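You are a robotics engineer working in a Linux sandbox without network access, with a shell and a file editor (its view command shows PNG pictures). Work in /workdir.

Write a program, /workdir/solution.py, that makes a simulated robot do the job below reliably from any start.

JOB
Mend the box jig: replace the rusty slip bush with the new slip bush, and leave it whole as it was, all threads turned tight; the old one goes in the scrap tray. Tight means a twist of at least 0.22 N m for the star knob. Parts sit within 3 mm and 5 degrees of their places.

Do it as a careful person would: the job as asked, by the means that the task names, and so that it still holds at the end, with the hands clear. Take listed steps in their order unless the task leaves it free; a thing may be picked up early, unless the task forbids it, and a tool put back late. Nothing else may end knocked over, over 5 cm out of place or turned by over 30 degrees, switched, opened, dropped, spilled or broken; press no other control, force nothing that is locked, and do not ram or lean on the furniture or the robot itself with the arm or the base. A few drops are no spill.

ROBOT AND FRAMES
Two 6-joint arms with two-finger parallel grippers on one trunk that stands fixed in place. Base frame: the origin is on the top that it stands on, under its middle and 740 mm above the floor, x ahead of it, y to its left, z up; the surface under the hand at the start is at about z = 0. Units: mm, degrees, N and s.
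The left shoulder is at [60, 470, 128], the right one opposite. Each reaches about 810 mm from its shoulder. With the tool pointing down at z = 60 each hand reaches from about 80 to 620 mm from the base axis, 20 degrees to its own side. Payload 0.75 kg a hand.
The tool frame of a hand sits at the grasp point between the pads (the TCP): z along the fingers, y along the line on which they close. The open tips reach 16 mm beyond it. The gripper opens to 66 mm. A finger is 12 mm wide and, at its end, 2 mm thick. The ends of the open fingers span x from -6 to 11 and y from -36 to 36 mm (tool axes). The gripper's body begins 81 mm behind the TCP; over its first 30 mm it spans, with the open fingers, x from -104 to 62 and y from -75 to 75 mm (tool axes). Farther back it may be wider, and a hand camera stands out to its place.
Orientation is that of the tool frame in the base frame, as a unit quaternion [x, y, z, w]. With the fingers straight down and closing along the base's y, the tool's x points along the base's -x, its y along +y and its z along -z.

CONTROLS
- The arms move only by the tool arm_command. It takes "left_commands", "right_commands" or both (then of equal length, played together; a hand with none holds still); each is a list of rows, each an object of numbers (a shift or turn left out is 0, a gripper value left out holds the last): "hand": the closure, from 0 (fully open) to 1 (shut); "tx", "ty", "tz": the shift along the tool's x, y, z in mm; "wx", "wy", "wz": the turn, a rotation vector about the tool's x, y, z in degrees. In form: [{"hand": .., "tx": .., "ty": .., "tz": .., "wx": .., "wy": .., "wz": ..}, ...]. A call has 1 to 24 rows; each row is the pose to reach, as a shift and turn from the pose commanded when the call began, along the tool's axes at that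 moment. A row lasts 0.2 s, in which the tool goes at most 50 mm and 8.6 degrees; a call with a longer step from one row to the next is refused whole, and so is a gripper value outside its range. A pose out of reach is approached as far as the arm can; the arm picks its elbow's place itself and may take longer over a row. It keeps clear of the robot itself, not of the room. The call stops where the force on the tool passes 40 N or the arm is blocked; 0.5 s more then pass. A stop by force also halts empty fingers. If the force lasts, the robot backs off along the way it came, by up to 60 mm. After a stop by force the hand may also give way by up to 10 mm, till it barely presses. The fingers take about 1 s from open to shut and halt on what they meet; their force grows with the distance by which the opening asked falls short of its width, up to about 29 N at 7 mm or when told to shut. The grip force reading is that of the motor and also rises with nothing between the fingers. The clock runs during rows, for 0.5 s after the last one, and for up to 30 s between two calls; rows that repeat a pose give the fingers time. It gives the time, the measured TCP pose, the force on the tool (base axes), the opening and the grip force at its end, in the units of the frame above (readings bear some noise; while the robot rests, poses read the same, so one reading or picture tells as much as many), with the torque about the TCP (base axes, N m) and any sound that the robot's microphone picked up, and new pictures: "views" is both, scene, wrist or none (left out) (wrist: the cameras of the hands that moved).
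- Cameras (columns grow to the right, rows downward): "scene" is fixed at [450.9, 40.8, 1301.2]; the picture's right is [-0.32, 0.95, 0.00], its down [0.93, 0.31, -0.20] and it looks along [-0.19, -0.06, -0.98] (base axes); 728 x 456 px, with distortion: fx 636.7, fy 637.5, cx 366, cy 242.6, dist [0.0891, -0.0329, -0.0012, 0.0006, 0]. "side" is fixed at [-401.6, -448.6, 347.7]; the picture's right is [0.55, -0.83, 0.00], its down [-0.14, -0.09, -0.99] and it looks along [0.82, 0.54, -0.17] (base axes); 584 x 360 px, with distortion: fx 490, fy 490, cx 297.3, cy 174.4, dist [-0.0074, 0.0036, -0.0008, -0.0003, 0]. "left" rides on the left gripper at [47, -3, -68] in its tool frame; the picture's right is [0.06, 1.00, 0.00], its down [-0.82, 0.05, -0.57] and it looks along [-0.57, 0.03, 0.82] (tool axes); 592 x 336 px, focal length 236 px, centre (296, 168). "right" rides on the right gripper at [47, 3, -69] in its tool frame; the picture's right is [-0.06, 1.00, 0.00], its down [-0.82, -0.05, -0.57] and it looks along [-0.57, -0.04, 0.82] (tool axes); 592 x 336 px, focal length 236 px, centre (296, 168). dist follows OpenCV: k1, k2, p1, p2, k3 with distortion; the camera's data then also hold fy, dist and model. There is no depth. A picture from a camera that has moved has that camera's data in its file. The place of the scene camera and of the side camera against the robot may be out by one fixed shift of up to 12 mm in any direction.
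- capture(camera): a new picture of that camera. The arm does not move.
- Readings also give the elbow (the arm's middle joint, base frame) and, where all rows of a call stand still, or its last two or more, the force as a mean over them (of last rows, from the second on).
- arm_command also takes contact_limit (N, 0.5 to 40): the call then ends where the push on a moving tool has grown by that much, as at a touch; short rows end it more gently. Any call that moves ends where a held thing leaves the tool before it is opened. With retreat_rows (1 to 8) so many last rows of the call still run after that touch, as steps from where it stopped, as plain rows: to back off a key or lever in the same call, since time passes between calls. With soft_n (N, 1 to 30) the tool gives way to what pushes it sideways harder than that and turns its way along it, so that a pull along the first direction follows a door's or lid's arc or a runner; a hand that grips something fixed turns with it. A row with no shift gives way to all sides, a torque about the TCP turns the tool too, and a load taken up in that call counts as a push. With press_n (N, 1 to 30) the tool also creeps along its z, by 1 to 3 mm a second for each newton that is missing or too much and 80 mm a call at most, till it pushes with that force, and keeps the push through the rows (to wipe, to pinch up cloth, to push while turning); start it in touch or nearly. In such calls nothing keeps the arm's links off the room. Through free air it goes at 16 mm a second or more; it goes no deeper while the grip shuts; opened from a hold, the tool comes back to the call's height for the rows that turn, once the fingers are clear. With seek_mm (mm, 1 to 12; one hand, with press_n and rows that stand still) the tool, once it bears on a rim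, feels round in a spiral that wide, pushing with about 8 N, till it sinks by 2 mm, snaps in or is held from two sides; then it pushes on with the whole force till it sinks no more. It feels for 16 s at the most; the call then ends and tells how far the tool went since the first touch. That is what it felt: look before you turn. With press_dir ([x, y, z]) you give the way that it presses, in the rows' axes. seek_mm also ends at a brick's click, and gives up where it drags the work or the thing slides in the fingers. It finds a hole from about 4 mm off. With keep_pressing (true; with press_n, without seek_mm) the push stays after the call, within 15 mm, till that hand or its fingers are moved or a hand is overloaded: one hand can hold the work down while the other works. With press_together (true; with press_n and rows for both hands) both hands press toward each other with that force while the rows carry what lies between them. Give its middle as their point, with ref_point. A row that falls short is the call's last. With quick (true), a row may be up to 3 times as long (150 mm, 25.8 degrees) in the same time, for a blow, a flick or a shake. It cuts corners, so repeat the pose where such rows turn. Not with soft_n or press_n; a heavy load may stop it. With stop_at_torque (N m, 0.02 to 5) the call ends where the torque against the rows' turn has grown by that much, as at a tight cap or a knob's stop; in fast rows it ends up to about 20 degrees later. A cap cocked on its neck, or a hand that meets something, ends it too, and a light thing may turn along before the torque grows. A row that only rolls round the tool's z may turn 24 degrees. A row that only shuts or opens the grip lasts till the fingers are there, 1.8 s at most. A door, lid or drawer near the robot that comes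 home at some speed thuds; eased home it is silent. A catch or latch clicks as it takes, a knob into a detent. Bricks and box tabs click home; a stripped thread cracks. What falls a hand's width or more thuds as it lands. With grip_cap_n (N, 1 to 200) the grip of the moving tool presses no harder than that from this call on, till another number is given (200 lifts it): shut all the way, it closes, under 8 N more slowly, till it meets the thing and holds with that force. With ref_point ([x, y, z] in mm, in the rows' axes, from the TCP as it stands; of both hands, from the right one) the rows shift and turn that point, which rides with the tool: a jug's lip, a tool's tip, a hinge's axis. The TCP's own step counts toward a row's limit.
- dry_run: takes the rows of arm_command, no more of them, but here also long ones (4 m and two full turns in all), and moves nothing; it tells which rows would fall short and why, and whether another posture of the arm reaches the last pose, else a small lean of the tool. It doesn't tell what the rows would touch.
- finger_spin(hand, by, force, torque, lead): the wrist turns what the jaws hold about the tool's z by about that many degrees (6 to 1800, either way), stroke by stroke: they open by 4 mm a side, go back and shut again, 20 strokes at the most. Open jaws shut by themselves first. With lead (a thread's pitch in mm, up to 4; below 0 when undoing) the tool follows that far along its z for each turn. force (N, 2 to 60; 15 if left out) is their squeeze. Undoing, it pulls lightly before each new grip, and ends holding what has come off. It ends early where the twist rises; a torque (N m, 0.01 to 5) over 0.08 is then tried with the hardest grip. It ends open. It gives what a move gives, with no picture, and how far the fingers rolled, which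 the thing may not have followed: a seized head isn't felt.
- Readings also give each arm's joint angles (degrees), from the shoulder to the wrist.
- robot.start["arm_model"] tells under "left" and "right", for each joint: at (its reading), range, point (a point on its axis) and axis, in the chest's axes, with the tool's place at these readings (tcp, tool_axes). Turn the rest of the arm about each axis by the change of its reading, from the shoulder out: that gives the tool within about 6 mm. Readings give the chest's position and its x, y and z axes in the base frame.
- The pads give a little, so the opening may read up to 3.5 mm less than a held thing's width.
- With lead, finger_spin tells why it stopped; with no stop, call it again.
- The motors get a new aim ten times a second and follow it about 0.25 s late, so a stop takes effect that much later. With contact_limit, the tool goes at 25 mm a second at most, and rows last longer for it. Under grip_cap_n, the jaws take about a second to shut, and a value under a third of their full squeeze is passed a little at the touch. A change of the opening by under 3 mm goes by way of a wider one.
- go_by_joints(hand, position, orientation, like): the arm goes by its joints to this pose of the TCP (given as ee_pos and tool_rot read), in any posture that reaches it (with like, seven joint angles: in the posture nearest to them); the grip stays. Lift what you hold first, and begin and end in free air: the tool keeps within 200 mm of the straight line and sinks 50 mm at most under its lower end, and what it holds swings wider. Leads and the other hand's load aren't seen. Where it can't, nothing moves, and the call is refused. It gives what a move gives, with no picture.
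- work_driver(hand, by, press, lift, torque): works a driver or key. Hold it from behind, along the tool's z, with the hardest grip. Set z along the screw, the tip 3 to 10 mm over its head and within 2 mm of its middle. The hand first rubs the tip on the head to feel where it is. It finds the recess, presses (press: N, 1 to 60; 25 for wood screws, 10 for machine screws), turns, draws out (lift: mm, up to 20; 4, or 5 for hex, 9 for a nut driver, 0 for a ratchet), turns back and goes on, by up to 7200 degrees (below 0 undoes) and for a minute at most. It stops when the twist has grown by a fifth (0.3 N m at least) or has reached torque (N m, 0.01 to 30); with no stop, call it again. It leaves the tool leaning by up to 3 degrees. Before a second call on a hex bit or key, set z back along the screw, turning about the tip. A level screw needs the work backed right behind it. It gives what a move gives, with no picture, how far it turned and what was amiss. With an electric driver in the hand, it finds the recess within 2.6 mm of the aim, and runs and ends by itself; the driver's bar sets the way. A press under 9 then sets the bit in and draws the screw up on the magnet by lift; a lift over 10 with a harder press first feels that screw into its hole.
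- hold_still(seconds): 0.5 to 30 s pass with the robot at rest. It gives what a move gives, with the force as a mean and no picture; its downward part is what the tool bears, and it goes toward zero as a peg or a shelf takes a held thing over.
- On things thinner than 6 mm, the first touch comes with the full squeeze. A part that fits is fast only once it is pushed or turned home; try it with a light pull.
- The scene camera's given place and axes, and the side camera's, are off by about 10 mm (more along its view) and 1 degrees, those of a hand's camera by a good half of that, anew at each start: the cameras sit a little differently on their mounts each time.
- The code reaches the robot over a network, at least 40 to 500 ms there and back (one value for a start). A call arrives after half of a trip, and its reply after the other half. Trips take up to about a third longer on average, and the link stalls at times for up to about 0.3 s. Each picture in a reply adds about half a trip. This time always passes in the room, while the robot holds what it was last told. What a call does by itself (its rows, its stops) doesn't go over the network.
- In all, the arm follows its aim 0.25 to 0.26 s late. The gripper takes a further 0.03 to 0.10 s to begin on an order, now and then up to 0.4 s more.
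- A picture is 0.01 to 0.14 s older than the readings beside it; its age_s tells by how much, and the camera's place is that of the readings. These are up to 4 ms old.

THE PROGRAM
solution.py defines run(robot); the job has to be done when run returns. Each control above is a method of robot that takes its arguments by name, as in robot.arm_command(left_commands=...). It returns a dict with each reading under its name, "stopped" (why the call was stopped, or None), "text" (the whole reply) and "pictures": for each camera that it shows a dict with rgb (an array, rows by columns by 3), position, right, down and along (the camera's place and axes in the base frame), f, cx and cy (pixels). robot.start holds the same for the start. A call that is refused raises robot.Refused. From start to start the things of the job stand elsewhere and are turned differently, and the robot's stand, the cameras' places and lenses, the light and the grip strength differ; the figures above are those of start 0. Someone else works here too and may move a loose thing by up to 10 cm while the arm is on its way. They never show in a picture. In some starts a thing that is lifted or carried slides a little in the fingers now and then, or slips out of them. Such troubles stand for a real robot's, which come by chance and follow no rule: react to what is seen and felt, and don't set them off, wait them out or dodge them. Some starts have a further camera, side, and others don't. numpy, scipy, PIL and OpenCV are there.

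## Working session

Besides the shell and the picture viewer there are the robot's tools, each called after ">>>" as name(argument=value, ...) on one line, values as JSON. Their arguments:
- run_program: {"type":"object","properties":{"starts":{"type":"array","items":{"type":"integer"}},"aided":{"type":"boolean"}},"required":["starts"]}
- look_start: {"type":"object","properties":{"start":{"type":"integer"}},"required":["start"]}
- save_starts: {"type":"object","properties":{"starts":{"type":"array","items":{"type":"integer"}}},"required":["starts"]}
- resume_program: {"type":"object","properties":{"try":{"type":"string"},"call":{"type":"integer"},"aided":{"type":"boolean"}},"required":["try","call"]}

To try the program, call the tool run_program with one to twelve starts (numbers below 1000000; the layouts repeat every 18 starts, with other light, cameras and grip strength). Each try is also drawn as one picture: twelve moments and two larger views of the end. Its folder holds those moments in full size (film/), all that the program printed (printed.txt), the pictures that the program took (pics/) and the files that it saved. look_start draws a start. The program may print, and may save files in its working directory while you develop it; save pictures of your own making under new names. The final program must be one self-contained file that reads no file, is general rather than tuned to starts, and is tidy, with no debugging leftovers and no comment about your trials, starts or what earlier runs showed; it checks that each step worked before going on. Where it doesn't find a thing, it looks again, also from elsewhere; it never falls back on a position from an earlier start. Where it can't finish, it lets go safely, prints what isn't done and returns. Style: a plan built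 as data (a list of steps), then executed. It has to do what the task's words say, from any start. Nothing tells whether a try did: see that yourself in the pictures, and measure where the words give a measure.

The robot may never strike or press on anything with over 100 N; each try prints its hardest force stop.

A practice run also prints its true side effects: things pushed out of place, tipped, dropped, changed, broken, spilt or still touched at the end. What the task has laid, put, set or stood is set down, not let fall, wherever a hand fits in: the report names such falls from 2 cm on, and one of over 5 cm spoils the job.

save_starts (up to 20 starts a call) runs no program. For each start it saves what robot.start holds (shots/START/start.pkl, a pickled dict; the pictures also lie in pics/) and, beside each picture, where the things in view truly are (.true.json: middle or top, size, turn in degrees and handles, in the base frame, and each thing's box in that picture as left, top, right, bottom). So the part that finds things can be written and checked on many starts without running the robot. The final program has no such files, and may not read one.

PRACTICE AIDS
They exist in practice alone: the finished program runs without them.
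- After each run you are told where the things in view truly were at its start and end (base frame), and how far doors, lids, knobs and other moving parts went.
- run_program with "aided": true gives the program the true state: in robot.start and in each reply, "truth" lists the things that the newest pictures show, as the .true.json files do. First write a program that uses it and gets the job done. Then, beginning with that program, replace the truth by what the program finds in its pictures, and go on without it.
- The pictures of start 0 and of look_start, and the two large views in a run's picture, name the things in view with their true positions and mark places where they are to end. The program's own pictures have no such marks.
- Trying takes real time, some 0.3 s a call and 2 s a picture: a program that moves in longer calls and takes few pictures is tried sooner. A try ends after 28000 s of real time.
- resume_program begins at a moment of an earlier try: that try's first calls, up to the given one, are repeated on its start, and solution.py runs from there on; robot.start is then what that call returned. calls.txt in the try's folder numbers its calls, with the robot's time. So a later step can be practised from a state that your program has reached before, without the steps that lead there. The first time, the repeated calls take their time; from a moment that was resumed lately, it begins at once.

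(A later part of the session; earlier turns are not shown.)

>>> run_program(starts=[222,223,224,225,226,227,228,229,230,231,232,233], aided=true)

```text
start 222: the program ran to its end; ended at 476 s after 269 calls; force stops 0; side effects: jig knob is still touched; picture: runs/029_start222/film.png
truly, at the start (base frame, mm): slip bush middle [322.0, 102.0, 62.0], turned -90.0 degrees; slip bush middle [322.0, 62.0, 62.0], turned -90.0 degrees; new slip bush middle [278.0, -141.0, 18.0], turned -56.0 degrees; slip bush middle [322.0, -42.0, 62.0], turned -90.0 degrees; keeper bar middle [322.0, 30.0, 85.0], turned -90.0 degrees; star knob middle [322.0, 30.0, 102.0], turned -90.0 degrees; rusty slip bush middle [322.0, -2.0, 62.0], turned -90.0 degrees; scrap tray top [292.0, 300.0, 4.0], turned -90.0 degrees; scrap tray middle [292.0, 300.0, 18.0], turned -90.0 degrees; leaflet middle [569.0, 12.0, 133.0], turned -92.0 degrees
truly, at the end (base frame, mm): slip bush middle [322.0, 102.0, 62.0], turned -90.0 degrees; slip bush middle [322.0, 62.0, 62.0], turned -90.0 degrees; new slip bush middle [322.0, -2.0, 62.0], turned 150.0 degrees; slip bush middle [322.0, -42.0, 62.0], turned -90.0 degrees; keeper bar middle [322.0, 31.0, 85.0], turned -90.0 degrees; star knob middle [322.0, 30.0, 109.0], turned -57.0 degrees; rusty slip bush middle [293.0, 304.0, 16.0], turned 0.0 degrees; scrap tray top [292.0, 300.0, 4.0], turned -90.0 degrees; leaflet middle [569.0, 12.0, 133.0], turned -92.0 degrees; scrap tray middle [292.0, 300.0, 18.0], turned -90.0 degrees
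Trying to put the rusty bush in the scrap tray: the rusty slip bush has slipped out of the fingers.
Trying to put the keeper bar back: the keeper bar has slipped out of the fingers.
Trying to start the star knob on its thread: the star knob has slipped out of the fingers.
The jig is mended.

start 223: the program ran to its end; ended at 754 s after 387 calls; force stops 0; side effects: none; picture: runs/029_start223/film.png
truly, at the start (base frame, mm): slip bush middle [222.0, 2.0, 62.0], turned -90.0 degrees; slip bush middle [222.0, -38.0, 62.0], turned -90.0 degrees; new slip bush middle [153.0, -177.0, 18.0], turned -126.0 degrees; slip bush middle [222.0, -142.0, 62.0], turned -90.0 degrees; keeper bar middle [222.0, -70.0, 85.0], turned -90.0 degrees; star knob middle [222.0, -70.0, 102.0], turned -90.0 degrees; rusty slip bush middle [222.0, -102.0, 62.0], turned -90.0 degrees; scrap tray top [192.0, 200.0, 4.0], turned -90.0 degrees; leaflet middle [440.0, -29.0, 133.0], turned -106.0 degrees; scrap tray middle [192.0, 200.0, 18.0], turned -90.0 degrees
truly, at the end (base frame, mm): slip bush middle [222.0, 2.0, 62.0], turned -90.0 degrees; slip bush middle [222.0, -38.0, 62.0], turned -90.0 degrees; new slip bush middle [222.0, -102.0, 62.0], turned -165.0 degrees; slip bush middle [222.0, -142.0, 62.0], turned -90.0 degrees; keeper bar middle [222.0, -70.0, 85.0], turned -90.0 degrees; star knob middle [-5.0, -72.0, 12.0], turned 167.0 degrees; rusty slip bush middle [184.0, 200.0, 16.0], turned -1.0 degrees; scrap tray top [186.0, 200.0, 4.0], turned -90.0 degrees; dust cap middle [328.0, 585.0, 9.0], turned 0.0 degrees; dust cap middle [266.0, 585.0, 9.0], turned 0.0 degrees; dust cap middle [204.0, 585.0, 9.0], turned 0.0 degrees; cream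 clamp block middle [323.0, 694.0, 8.0], turned -90.0 degrees; brown clamp block middle [323.0, 748.0, 12.0], turned -90.0 degrees; cream clamp block middle [157.0, 694.0, 8.0], turned -90.0 degrees; brown clamp block middle [157.0, 748.0, 12.0], turned -90.0 degrees; black clamp block middle [323.0, 802.0, 9.0], turned -90.0 degrees
Trying to put the rusty bush in the scrap tray: the rusty slip bush has slipped out of the fingers.
Trying to fit the new bush: the new slip bush has slipped out of the fingers.
Trying to put the keeper bar back: the right hand has met something on its way.
Trying to put the keeper bar back: the keeper bar has slipped out of the fingers.
Trying to start the star knob on its thread: the star knob has slipped out of the fingers.
Trying to start the star knob on its thread: the right hand has met something on its way.
Trying to start the star knob on its thread: the right hand has met something on its way.
Trying to start the star knob on its thread: the right hand has met something on its way.
Trying to start the star knob on its thread: the right hand has met something on its way.
Trying to start the star knob on its thread: the right hand has met something on its way.
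Not done: start the star knob on its thread.

start 224: the program crashed; ended at 1242 s after 701 calls; force stops 0; side effects: none; picture: runs/029_start224/film.png
truly, at the start (base frame, mm): slip bush middle [222.0, 52.0, 62.0], turned -90.0 degrees; slip bush middle [222.0, 12.0, 62.0], turned -90.0 degrees; new slip bush middle [151.0, -139.0, 18.0], turned -33.0 degrees; slip bush middle [222.0, -92.0, 62.0], turned -90.0 degrees; keeper bar middle [222.0, -20.0, 85.0], turned -90.0 degrees; star knob middle [222.0, -20.0, 102.0], turned -90.0 degrees; rusty slip bush middle [222.0, -52.0, 62.0], turned -90.0 degrees; scrap tray top [192.0, 250.0, 4.0], turned -90.0 degrees; leaflet middle [424.0, 15.0, 133.0], turned -92.0 degrees; scrap tray middle [192.0, 250.0, 18.0], turned -90.0 degrees
truly, at the end (base frame, mm): slip bush middle [222.0, 52.0, 62.0], turned -86.0 degrees; slip bush middle [222.0, 12.0, 62.0], turned -90.0 degrees; new slip bush middle [222.0, -52.0, 62.0], turned 53.0 degrees; slip bush middle [222.0, -92.0, 62.0], turned -81.0 degrees; keeper bar middle [223.0, -21.0, 85.0], turned -90.0 degrees; star knob middle [68.0, -152.0, 14.0], turned 51.0 degrees; rusty slip bush middle [194.0, 250.0, 22.0], turned -55.0 degrees; scrap tray top [192.0, 250.0, 4.0], turned -90.0 degrees; dust cap middle [328.0, 635.0, 9.0], turned 0.0 degrees; dust cap middle [266.0, 635.0, 9.0], turned 0.0 degrees; dust cap middle [204.0, 635.0, 9.0], turned 0.0 degrees; dust cap middle [142.0, 635.0, 9.0], turned 0.0 degrees; cream clamp block middle [323.0, 744.0, 8.0], turned -90.0 degrees; scrap tray middle [192.0, 250.0, 18.0], turned -90.0 degrees; cream clamp block middle [157.0, 744.0, 8.0], turned -90.0 degrees; brown clamp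 block middle [323.0, 798.0, 12.0], turned -90.0 degrees
aced.
Trying to fit the new bush: the new slip bush sits too badly in the hand to be placed.
Trying to put the keeper bar back: the keeper bar has slipped out of the fingers.
Trying to put the keeper bar back: the keeper bar has slipped out of the fingers.
Traceback (most recent call last):
  File "/workdir/dev/hooks.py", line 141, in run2
    try: run(robot)
         ~~~^^^^^^^
  File "/workdir/dev/hooks.py", line 136, in run
    run0(robot)
    ~~~~^^^^^^^
  File "solution.py", line 1972, in run
    if not job.attempt(step):
           ~~~~~~~~~~~^^^^^^
  File "solution.py", line 1930, in attempt
    step.skill(self, *step.arguments)
    ~~~~~~~~~~^^^^^^^^^^^^^^^^^^^^^^^
  File "/workdir/dev/hooks.py", line 128, in w
    def w(j,*a): dump(j,str(i)); S['step']=i; return f(j,*a)
                                                     ~^^^^^^
  File "/workdir/dev/hooks.py", line 32, in w
    try: r=f(self,*a,**k)
           ~^^^^^^^^^^^^^
  File "solution.py", line 1873, in start_knob
    self.fetch(KNOB, lambda: [self.seat_of(KNOB)], KNOB.leeway)
    ~~~~~~~~~~^^^^^^^^^^^^^^^^^^^^^^^^^^^^^^^^^^^^^^^^^^^^^^^^^
  File "/workdir/dev/hooks.py", line 32, in w
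    try: r=f(self,*a,**k)
           ~^^^^^^^^^^^^^
  File "solution.py", line 1657, in fetch
    if self.pick(part, choice.grip, choice.place, trusted):
       ~~~~~~~~~^^^^^^^^^^^^^^^^^^^^^^^^^^^^^^^^^^^^^^^^^^
  File "/workdir/dev/hooks.py", line 32, in w
    try: r=f(self,*a,**k)
           ~^^^^^^^^^^^^^
  File "solution.py", line 1578, in pick
    arm.set_fingers(opening)
    ~~~~~~~~~~~~~~~^^^^^^^^^
  File "/workdir/dev/hooks.py", line 32, in w
    try: r=f(self,*a,**k)
           ~^^^^^^^^^^^^^
  File "solution.py", line 688, in set_fingers
    self.send([self.aim] * 2, **options)
    ~~~~~~~~~^^^^^^^^^^^^^^^^^^^^^^^^^^^
  File "solution.py", line 1993, in _send_drop
    return _send(self, aims, **options)
  File "solution.py", line 624, in send
    reply = self.link.call("arm_command", **{self.side + "_commands": rows}, **options)
  File "/workdir/dev/hooks.py", line 106, in call
    if S['calls']-S.get('base',0)>S.get('limit',700): raise RuntimeError('too many calls')
                                                      ^^^^^^^^^^^^^^^^^^^^^^^^^^^^^^^^^^^^
RuntimeError: too many calls

start 225: the program ran to its end; ended at 826 s after 300 calls; force stops 0; side effects: none; picture: runs/029_start225/film.png
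truly, at the start (base frame, mm): slip bush middle [172.0, 52.0, 62.0], turned -90.0 degrees; slip bush middle [172.0, 12.0, 62.0], turned -90.0 degrees; new slip bush middle [123.0, -164.0, 18.0], turned -71.0 degrees; slip bush middle [172.0, -92.0, 62.0], turned -90.0 degrees; keeper bar middle [172.0, -20.0, 85.0], turned -90.0 degrees; star knob middle [172.0, -20.0, 102.0], turned -90.0 degrees; rusty slip bush middle [172.0, -52.0, 62.0], turned -90.0 degrees; scrap tray top [142.0, 250.0, 4.0], turned -90.0 degrees; leaflet middle [388.0, -158.0, 133.0], turned -79.0 degrees; scrap tray middle [142.0, 250.0, 18.0], turned -90.0 degrees
truly, at the end (base frame, mm): slip bush middle [172.0, 52.0, 62.0], turned -90.0 degrees; slip bush middle [172.0, 12.0, 62.0], turned -90.0 degrees; new slip bush middle [123.0, -164.0, 18.0], turned -71.0 degrees; slip bush middle [172.0, -92.0, 62.0], turned -90.0 degrees; keeper bar middle [231.0, -323.0, 5.0], turned -109.0 degrees; star knob middle [55.0, -163.0, 12.0], turned 73.0 degrees; rusty slip bush middle [250.0, -48.0, 12.0], turned -46.0 degrees; scrap tray top [142.0, 250.0, 4.0], turned -90.0 degrees; dust cap middle [278.0, 635.0, 9.0], turned 0.0 degrees; dust cap middle [216.0, 635.0, 9.0], turned 0.0 degrees; dust cap middle [154.0, 635.0, 9.0], turned 0.0 degrees; dust cap middle [92.0, 635.0, 9.0], turned 0.0 degrees; leaflet middle [392.0, -159.0, 133.0], turned -80.0 degrees; scrap tray middle [142.0, 250.0, 18.0], turned -90.0 degrees; cream clamp block middle [107.0, 744.0, 8.0], turned -90.0 degrees
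Trying to put the rusty bush in the scrap tray: the rusty slip bush has slipped out of the fingers.
Trying to put the rusty bush in the scrap tray: the rusty slip bush could not be taken up.
Trying to put the rusty bush in the scrap tray: no hand can get at the rusty slip bush.
Trying to put the rusty bush in the scrap tray: no hand can get at the rusty slip bush.
Trying to put the rusty bush in the scrap tray: no hand can get at the rusty slip bush.
Trying to put the rusty bush in the scrap tray: no hand can get at the rusty slip bush.
Not done: put the rusty bush in the scrap tray; fit the new bush; put the keeper bar back; start the star knob on its thread.

start 226: the program ran to its end; ended at 664 s after 305 calls; force stops 0; side effects: jig knob is still touched; picture: runs/029_start226/film.png
truly, at the start (base frame, mm): slip bush middle [322.0, 52.0, 62.0], turned -90.0 degrees; slip bush middle [322.0, 12.0, 62.0], turned -90.0 degrees; new slip bush middle [156.0, -207.0, 18.0], turned 101.0 degrees; slip bush middle [322.0, -92.0, 62.0], turned -90.0 degrees; keeper bar middle [322.0, -20.0, 85.0], turned -90.0 degrees; star knob middle [322.0, -20.0, 102.0], turned -90.0 degrees; rusty slip bush middle [322.0, -52.0, 62.0], turned -90.0 degrees; scrap tray top [292.0, 250.0, 4.0], turned -90.0 degrees; scrap tray middle [292.0, 250.0, 18.0], turned -90.0 degrees; leaflet middle [570.0, -104.0, 133.0], turned -97.0 degrees
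truly, at the end (base frame, mm): slip bush middle [322.0, 52.0, 62.0], turned -90.0 degrees; slip bush middle [322.0, 12.0, 62.0], turned -90.0 degrees; new slip bush middle [322.0, -52.0, 62.0], turned 94.0 degrees; slip bush middle [322.0, -92.0, 62.0], turned -90.0 degrees; keeper bar middle [322.0, -19.0, 85.0], turned -90.0 degrees; star knob middle [322.0, -20.0, 109.0], turned -10.0 degrees; rusty slip bush middle [294.0, 237.0, 16.0], turned -180.0 degrees; scrap tray top [293.0, 249.0, 4.0], turned -90.0 degrees; leaflet middle [570.0, -104.0, 133.0], turned -97.0 degrees; scrap tray middle [293.0, 249.0, 18.0], turned -90.0 degrees; dust cap middle [304.0, 635.0, 9.0], turned 0.0 degrees; dust cap middle [366.0, 635.0, 9.0], turned 0.0 degrees; dust cap middle [242.0, 635.0, 9.0], turned 0.0 degrees; dust cap middle [428.0, 635.0, 9.0], turned 0.0 degrees; cream clamp block middle [257.0, 744.0, 8.0], turned -90.0 degrees; cream clamp block middle [423.0, 744.0, 8.0], turned -90.0 degrees
Trying to put the rusty bush in the scrap tray: the rusty slip bush has slipped out of the fingers.
Trying to put the keeper bar back: the keeper bar has slipped out of the fingers.
Trying to start the star knob on its thread: the star knob has slipped out of the fingers.
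The jig is mended.

start 227: the program ran to its end; ended at 806 s after 359 calls; force stops 0; side effects: jig knob is still touched; picture: runs/029_start227/film.png
truly, at the start (base frame, mm): slip bush middle [322.0, 2.0, 62.0], turned -90.0 degrees; slip bush middle [322.0, -38.0, 62.0], turned -90.0 degrees; new slip bush middle [169.0, -103.0, 18.0], turned -125.0 degrees; slip bush middle [322.0, -142.0, 62.0], turned -90.0 degrees; keeper bar middle [322.0, -70.0, 85.0], turned -90.0 degrees; star knob middle [322.0, -70.0, 102.0], turned -90.0 degrees; rusty slip bush middle [322.0, -102.0, 62.0], turned -90.0 degrees; scrap tray top [292.0, 200.0, 4.0], turned -90.0 degrees; leaflet middle [533.0, -85.0, 133.0], turned -83.0 degrees; scrap tray middle [292.0, 200.0, 18.0], turned -90.0 degrees
truly, at the end (base frame, mm): slip bush middle [322.0, 2.0, 62.0], turned -90.0 degrees; slip bush middle [322.0, -38.0, 62.0], turned -90.0 degrees; new slip bush middle [322.0, -102.0, 62.0], turned -124.0 degrees; slip bush middle [322.0, -142.0, 62.0], turned -90.0 degrees; keeper bar middle [321.0, -71.0, 85.0], turned -90.0 degrees; star knob middle [322.0, -70.0, 109.0], turned 22.0 degrees; rusty slip bush middle [293.0, 175.0, 22.0], turned -134.0 degrees; scrap tray top [292.0, 200.0, 4.0], turned -90.0 degrees; leaflet middle [533.0, -85.0, 133.0], turned -83.0 degrees; dust cap middle [304.0, 585.0, 9.0], turned 0.0 degrees; dust cap middle [366.0, 585.0, 9.0], turned 0.0 degrees; scrap tray middle [292.0, 200.0, 18.0], turned -90.0 degrees; dust cap middle [242.0, 585.0, 9.0], turned 0.0 degrees; dust cap middle [428.0, 585.0, 9.0], turned 0.0 degrees; cream clamp block middle [257.0, 694.0, 8.0], turned -90.0 degrees; cream clamp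 block middle [423.0, 694.0, 8.0], turned -90.0 degrees
Trying to set the keeper bar aside: the keeper bar has slipped out of the fingers.
Trying to set the keeper bar aside: the keeper bar has slipped out of the fingers.
Trying to fit the new bush: the new slip bush has slipped out of the fingers.
Trying to put the keeper bar back: the keeper bar has slipped out of the fingers.
Trying to put the keeper bar back: the keeper bar sits too badly in the hand to be placed.
Trying to start the star knob on its thread: the star knob has slipped out of the fingers.
The jig is mended.

start 228: the program ran to its end; ended at 484 s after 245 calls; force stops 0; side effects: slip bush old was dropped, not set down; picture: runs/029_start228/film.png
truly, at the start (base frame, mm): slip bush middle [322.0, -48.0, 62.0], turned -90.0 degrees; slip bush middle [322.0, -88.0, 62.0], turned -90.0 degrees; new slip bush middle [411.0, -108.0, 18.0], turned 159.0 degrees; slip bush middle [322.0, -192.0, 62.0], turned -90.0 degrees; keeper bar middle [322.0, -120.0, 85.0], turned -90.0 degrees; star knob middle [322.0, -120.0, 102.0], turned -90.0 degrees; rusty slip bush middle [322.0, -152.0, 62.0], turned -90.0 degrees; scrap tray top [292.0, 150.0, 4.0], turned -90.0 degrees; scrap tray middle [292.0, 150.0, 18.0], turned -90.0 degrees; leaflet middle [566.0, -139.0, 133.0], turned -92.0 degrees
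truly, at the end (base frame, mm): slip bush middle [322.0, -48.0, 62.0], turned -90.0 degrees; slip bush middle [322.0, -88.0, 62.0], turned -90.0 degrees; new slip bush middle [411.0, -108.0, 18.0], turned 159.0 degrees; slip bush middle [322.0, -192.0, 62.0], turned -90.0 degrees; keeper bar middle [159.0, -184.0, 5.0], turned -134.0 degrees; star knob middle [186.0, -235.0, 12.0], turned 73.0 degrees; rusty slip bush middle [-23.0, -18.0, 12.0], turned -15.0 degrees; scrap tray top [292.0, 150.0, 4.0], turned -90.0 degrees; dust cap middle [304.0, 535.0, 9.0], turned 0.0 degrees; dust cap middle [366.0, 535.0, 9.0], turned 0.0 degrees; dust cap middle [242.0, 535.0, 9.0], turned 0.0 degrees; dust cap middle [428.0, 535.0, 9.0], turned 0.0 degrees; cream clamp block middle [257.0, 644.0, 8.0], turned -90.0 degrees; cream clamp block middle [423.0, 644.0, 8.0], turned -90.0 degrees; brown clamp block middle [257.0, 698.0, 12.0], turned -90.0 degrees; brown clamp block middle [423.0, 698.0, 12.0], turned -90.0 degrees
Trying to set the keeper bar aside: the keeper bar has slipped out of the fingers.
Trying to put the rusty bush in the scrap tray: the rusty slip bush has slipped out of the fingers.
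Trying to put the rusty bush in the scrap tray: the rusty slip bush is nowhere to be seen.
Not done: put the rusty bush in the scrap tray; fit the new bush; put the keeper bar back; start the star knob on its thread.

start 229: the program ran to its end; ended at 919 s after 426 calls; force stops 0; side effects: jig knob is still touched; picture: runs/029_start229/film.png
truly, at the start (base frame, mm): slip bush middle [222.0, 52.0, 62.0], turned -90.0 degrees; slip bush middle [222.0, 12.0, 62.0], turned -90.0 degrees; new slip bush middle [315.0, -90.0, 18.0], turned 22.0 degrees; slip bush middle [222.0, -92.0, 62.0], turned -90.0 degrees; keeper bar middle [222.0, -20.0, 85.0], turned -90.0 degrees; star knob middle [222.0, -20.0, 102.0], turned -90.0 degrees; rusty slip bush middle [222.0, -52.0, 62.0], turned -90.0 degrees; scrap tray top [192.0, 250.0, 4.0], turned -90.0 degrees; leaflet middle [471.0, -26.0, 133.0], turned -86.0 degrees; scrap tray middle [192.0, 250.0, 18.0], turned -90.0 degrees
truly, at the end (base frame, mm): slip bush middle [222.0, 52.0, 62.0], turned -90.0 degrees; slip bush middle [222.0, 12.0, 62.0], turned -90.0 degrees; new slip bush middle [222.0, -52.0, 62.0], turned 26.0 degrees; slip bush middle [222.0, -92.0, 62.0], turned -90.0 degrees; keeper bar middle [222.0, -20.0, 85.0], turned -90.0 degrees; star knob middle [222.0, -20.0, 108.0], turned -1.0 degrees; rusty slip bush middle [179.0, 247.0, 16.0], turned 0.0 degrees; scrap tray top [192.0, 243.0, 4.0], turned -90.0 degrees; leaflet middle [471.0, -26.0, 133.0], turned -86.0 degrees; scrap tray middle [192.0, 243.0, 18.0], turned -90.0 degrees; dust cap middle [328.0, 635.0, 9.0], turned 0.0 degrees; dust cap middle [266.0, 635.0, 9.0], turned 0.0 degrees; dust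 cap middle [204.0, 635.0, 9.0], turned 0.0 degrees; dust cap middle [142.0, 635.0, 9.0], turned 0.0 degrees; cream clamp block middle [323.0, 744.0, 8.0], turned -90.0 degrees; cream clamp block middle [157.0, 744.0, 8.0], turned -90.0 degrees
Trying to set the star knob aside: the star knob has slipped out of the fingers.
Trying to put the rusty bush in the scrap tray: the rusty slip bush has slipped out of the fingers.
Trying to fit the new bush: the new slip bush has slipped out of the fingers.
Trying to put the keeper bar back: the keeper bar has slipped out of the fingers.
Trying to start the star knob on its thread: the star knob has slipped out of the fingers.
The jig is mended.

start 230: the program ran to its end; ended at 617 s after 285 calls; force stops 0; side effects: jig knob is still touched; picture: runs/029_start230/film.png
truly, at the start (base frame, mm): slip bush middle [322.0, 102.0, 62.0], turned -90.0 degrees; slip bush middle [322.0, 62.0, 62.0], turned -90.0 degrees; new slip bush middle [405.0, -54.0, 18.0], turned -126.0 degrees; slip bush middle [322.0, -42.0, 62.0], turned -90.0 degrees; keeper bar middle [322.0, 30.0, 85.0], turned -90.0 degrees; star knob middle [322.0, 30.0, 102.0], turned -90.0 degrees; rusty slip bush middle [322.0, -2.0, 62.0], turned -90.0 degrees; scrap tray top [292.0, 300.0, 4.0], turned -90.0 degrees; scrap tray middle [292.0, 300.0, 18.0], turned -90.0 degrees; leaflet middle [583.0, 90.0, 133.0], turned -89.0 degrees
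truly, at the end (base frame, mm): slip bush middle [322.0, 102.0, 62.0], turned -90.0 degrees; slip bush middle [322.0, 62.0, 62.0], turned -90.0 degrees; new slip bush middle [322.0, -2.0, 62.0], turned -118.0 degrees; slip bush middle [322.0, -42.0, 62.0], turned -90.0 degrees; keeper bar middle [322.0, 30.0, 85.0], turned -90.0 degrees; star knob middle [322.0, 30.0, 109.0], turned -132.0 degrees; rusty slip bush middle [293.0, 299.0, 22.0], turned -57.0 degrees; scrap tray top [292.0, 300.0, 4.0], turned -90.0 degrees; leaflet middle [583.0, 90.0, 133.0], turned -89.0 degrees; scrap tray middle [292.0, 300.0, 18.0], turned -90.0 degrees
Trying to set the star knob aside: the star knob has slipped out of the fingers.
Trying to set the keeper bar aside: the keeper bar has slipped out of the fingers.
Trying to fit the new bush: the new slip bush has slipped out of the fingers.
Trying to start the star knob on its thread: the star knob has slipped out of the fingers.
The jig is mended.

start 231: the program ran to its end; ended at 575 s after 314 calls; force stops 0; side effects: jig knob is still touched; picture: runs/029_start231/film.png
truly, at the start (base frame, mm): slip bush middle [172.0, 52.0, 62.0], turned -90.0 degrees; slip bush middle [172.0, 12.0, 62.0], turned -90.0 degrees; new slip bush middle [244.0, -161.0, 18.0], turned 90.0 degrees; slip bush middle [172.0, -92.0, 62.0], turned -90.0 degrees; keeper bar middle [172.0, -20.0, 85.0], turned -90.0 degrees; star knob middle [172.0, -20.0, 102.0], turned -90.0 degrees; rusty slip bush middle [172.0, -52.0, 62.0], turned -90.0 degrees; scrap tray top [142.0, 250.0, 4.0], turned -90.0 degrees; leaflet middle [388.0, -35.0, 133.0], turned -94.0 degrees; scrap tray middle [142.0, 250.0, 18.0], turned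 -90.0 degrees
truly, at the end (base frame, mm): slip bush middle [172.0, 52.0, 62.0], turned -90.0 degrees; slip bush middle [172.0, 12.0, 62.0], turned -90.0 degrees; new slip bush middle [172.0, -52.0, 62.0], turned -8.0 degrees; slip bush middle [172.0, -92.0, 62.0], turned -90.0 degrees; keeper bar middle [172.0, -21.0, 85.0], turned -90.0 degrees; star knob middle [172.0, -20.0, 109.0], turned -175.0 degrees; rusty slip bush middle [139.0, 251.0, 22.0], turned -68.0 degrees; scrap tray top [142.0, 250.0, 4.0], turned -90.0 degrees; leaflet middle [388.0, -35.0, 133.0], turned -94.0 degrees; scrap tray middle [142.0, 250.0, 18.0], turned -90.0 degrees; dust cap middle [278.0, 635.0, 9.0], turned 0.0 degrees; dust cap middle [216.0, 635.0, 9.0], turned 0.0 degrees; dust cap middle [154.0, 635.0, 9.0], turned 0.0 degrees; cream clamp block middle [273.0, 744.0, 8.0], turned -90.0 degrees; dust cap middle [92.0, 635.0, 9.0], turned 0.0 degrees; brown clamp block middle [273.0, 798.0, 12.0], turned -90.0 degrees
Trying to set the star knob aside: the star knob has slipped out of the fingers.
Trying to set the keeper bar aside: the keeper bar has slipped out of the fingers.
Trying to put the rusty bush in the scrap tray: the rusty slip bush has slipped out of the fingers.
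Trying to put the keeper bar back: the keeper bar has slipped out of the fingers.
Trying to start the star knob on its thread: the star knob has slipped out of the fingers.
The jig is mended.

start 232: the program ran to its end; ended at 1176 s after 668 calls; force stops 0; side effects: none; picture: runs/029_start232/film.png
truly, at the start (base frame, mm): slip bush middle [172.0, 52.0, 62.0], turned -90.0 degrees; slip bush middle [172.0, 12.0, 62.0], turned -90.0 degrees; new slip bush middle [213.0, -180.0, 18.0], turned -112.0 degrees; slip bush middle [172.0, -92.0, 62.0], turned -90.0 degrees; keeper bar middle [172.0, -20.0, 85.0], turned -90.0 degrees; star knob middle [172.0, -20.0, 102.0], turned -90.0 degrees; rusty slip bush middle [172.0, -52.0, 62.0], turned -90.0 degrees; scrap tray top [142.0, 250.0, 4.0], turned -90.0 degrees; leaflet middle [386.0, 13.0, 133.0], turned -86.0 degrees; scrap tray middle [142.0, 250.0, 18.0], turned -90.0 degrees
truly, at the end (base frame, mm): slip bush middle [172.0, 52.0, 62.0], turned -90.0 degrees; slip bush middle [172.0, 12.0, 62.0], turned -90.0 degrees; new slip bush middle [51.0, -88.0, 12.0], turned 47.0 degrees; slip bush middle [172.0, -92.0, 62.0], turned -90.0 degrees; keeper bar middle [258.0, -273.0, 5.0], turned -90.0 degrees; star knob middle [65.0, -172.0, 12.0], turned 72.0 degrees; rusty slip bush middle [113.0, 250.0, 16.0], turned 0.0 degrees; scrap tray top [142.0, 249.0, 4.0], turned -90.0 degrees; dust cap middle [278.0, 635.0, 9.0], turned 0.0 degrees; cream clamp block middle [273.0, 744.0, 8.0], turned -90.0 degrees; scrap tray middle [142.0, 249.0, 18.0], turned -90.0 degrees; brown clamp block middle [273.0, 798.0, 12.0], turned -90.0 degrees; cream clamp block middle [107.0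, 744.0, 8.0], turned -90.0 degrees
Trying to put the rusty bush in the scrap tray: the rusty slip bush has slipped out of the fingers.
Trying to fit the new bush: the new slip bush has slipped out of the fingers.
Trying to fit the new bush: the new slip bush has slipped out of the fingers.
Trying to fit the new bush: the new slip bush could not be taken up.
Trying to fit the new bush: the new slip bush could not be taken up.
Trying to fit the new bush: the new slip bush has slipped out of the fingers.
Trying to fit the new bush: the new slip bush could not be taken up.
Not done: fit the new bush; put the keeper bar back; start the star knob on its thread.

start 233: the program ran to its end; ended at 615 s after 315 calls; force stops 0; side effects: none; picture: runs/029_start233/film.png
truly, at the start (base frame, mm): slip bush middle [322.0, -48.0, 62.0], turned -90.0 degrees; slip bush middle [322.0, -88.0, 62.0], turned -90.0 degrees; new slip bush middle [399.0, -104.0, 18.0], turned -27.0 degrees; slip bush middle [322.0, -192.0, 62.0], turned -90.0 degrees; keeper bar middle [322.0, -120.0, 85.0], turned -90.0 degrees; star knob middle [322.0, -120.0, 102.0], turned -90.0 degrees; rusty slip bush middle [322.0, -152.0, 62.0], turned -90.0 degrees; scrap tray top [292.0, 150.0, 4.0], turned -90.0 degrees; scrap tray middle [292.0, 150.0, 18.0], turned -90.0 degrees; leaflet middle [561.0, -231.0, 133.0], turned -92.0 degrees
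truly, at the end (base frame, mm): slip bush middle [322.0, -48.0, 62.0], turned -90.0 degrees; slip bush middle [322.0, -88.0, 62.0], turned -90.0 degrees; new slip bush middle [400.0, -103.0, 18.0], turned -25.0 degrees; slip bush middle [322.0, -192.0, 62.0], turned -90.0 degrees; keeper bar middle [212.0, -235.0, 5.0], turned -90.0 degrees; star knob middle [158.0, -198.0, 12.0], turned -143.0 degrees; rusty slip bush middle [46.0, 44.0, 12.0], turned -55.0 degrees; scrap tray top [292.0, 150.0, 4.0], turned -90.0 degrees; dust cap middle [304.0, 535.0, 9.0], turned 0.0 degrees; dust cap middle [242.0, 535.0, 9.0], turned 0.0 degrees; dust cap middle [366.0, 535.0, 9.0], turned 0.0 degrees; dust cap middle [428.0, 535.0, 9.0], turned 0.0 degrees; cream clamp block middle [257.0, 644.0, 8.0], turned -90.0 degrees; cream clamp block middle [423.0, 644.0, 8.0], turned -90.0 degrees; brown clamp block middle [257.0, 698.0, 12.0], turned -90.0 degrees; brown clamp block middle [423.0, 698.0, 12.0], turned -90.0 degrees
Trying to undo the star knob: the star knob has slipped out of the fingers.
Trying to set the star knob aside: the star knob has slipped out of the fingers.
Trying to set the keeper bar aside: the keeper bar has slipped out of the fingers.
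Trying to put the rusty bush in the scrap tray: the rusty slip bush has slipped out of the fingers.
Trying to put the rusty bush in the scrap tray: the left hand has met something on its way.
Trying to put the rusty bush in the scrap tray: the rusty slip bush sits too badly in the hand to be placed.
Trying to put the rusty bush in the scrap tray: a move fell short (out of reach).
Trying to put the rusty bush in the scrap tray: a move fell short (out of reach).
Trying to put the rusty bush in the scrap tray: a move fell short (out of reach).
Not done: put the rusty bush in the scrap tray; fit the new bush; put the keeper bar back; start the star knob on its thread.
```

```bash
cd /workdir; ls dev; wc -l dev/p*.py; cat dev/build.sh; diff -r /tmp/dev_backup_5 dev --exclude=__pycache__ | head -150
```

```text
__pycache__
after.sh
base0.py
brief.sh
build.sh
c1.py
c2.py
c3.py
c4.py
c5.py
crop_new.py
e1.py
e2.py
e3.py
e4.py
e5.py
e6.py
ed.py
fake.py
fing0.py
fing1.py
hooks.py
kin.py
lay.py
m1.py
m2.py
mos.py
ov.py
p1_geom.py
p2_vision.py
p3_arm.py
p4_things.py
p5_job.py
showlog.py
t1.py
t10.py
t11.py
t12.py
t13.py
t14.py
t15.py
t16.py
t17.py
t18.py
t19.py
t2.py
t20.py
t21.py
t22.py
t23.py
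t3.py
t4.py
t5.py
t6.py
t7.py
t8.py
t9.py
util.py
w1.py
x1.py
x2.py
xdrop.py
xearly.py
xr.py
zoom.py
  107 dev/p1_geom.py
  295 dev/p2_vision.py
  327 dev/p3_arm.py
  482 dev/p4_things.py
  765 dev/p5_job.py
 1976 total
#!/bin/bash
cd /workdir; cat dev/p1_geom.py dev/p2_vision.py dev/p3_arm.py dev/p4_things.py dev/p5_job.py > solution.py
if [ "$1" != final ]; then printf '\n\nimport sys; sys.path.insert(0,"/workdir/dev"); import hooks, importlib; importlib.reload(hooks); hooks.install(globals())\n' >> solution.py; fi
if [ -n "$2" ]; then cat dev/$2 >> solution.py; fi
python -m py_compile solution.py && echo built
diff -r '--exclude=__pycache__' /tmp/dev_backup_5/p4_things.py dev/p4_things.py
364c364
<     """The stops on a short way to a pose that leaves room for the hand and its load."""
---
>     """The stops on a short way to a pose that leaves room for the hand, and keeps its load over open ground."""
380d379
<     # Legs are checked only once they lie on the best way; straight up from either end is always free.
382,383c381,387
<     costs = 1.3 * (norm(points[:, None] - points) + 0.3 * np.abs(rolls[:, None] - rolls) + 25)
<     checked = np.zeros(costs.shape, bool)
---
>     lengths = norm(points[:, None] - points) + 0.3 * np.abs(rolls[:, None] - rolls) + 25
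>     if load is not None:
>         lengths *= 1 + 1.5 * share_over(near_to(obstacles[obstacles[:, 2] > 40], 25), points)
> 
>     # Legs are checked only once they lie on the best way, and the unchecked ones grow dearer as the search goes on.
>     # Straight up from either end is always free.
>     costs, checked = 1.3 * lengths, np.zeros(lengths.shape, bool)
387,388c391,392
<         lengths, before = dijkstra(costs, indices=1, return_predecessors=True)
<         if not np.isfinite(lengths[0]):
---
>         totals, before = dijkstra(costs, indices=1, return_predecessors=True)
>         if not np.isfinite(totals[0]):
399c403
<             costs[a, b] = costs[b, a] = costs[a, b] / 1.3 + squeeze
---
>             costs[a, b] = costs[b, a] = lengths[a, b] + squeeze
400a405
>         costs[~checked] *= 1.005
401a407,413
> 
> 
> def share_over(cells, points):
>     """For each pair of points, how much of the line between them runs over the cells of a map."""
>     shares = np.linspace(0, 1, 20)[:, None, None, None]
>     lines = shares * points[:, None] + (1 - shares) * points
>     return cells.flat[cell_of(lines.reshape(-1, 3))].reshape(lines.shape[:-1]).mean(0)
Only in dev: t23.py
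```

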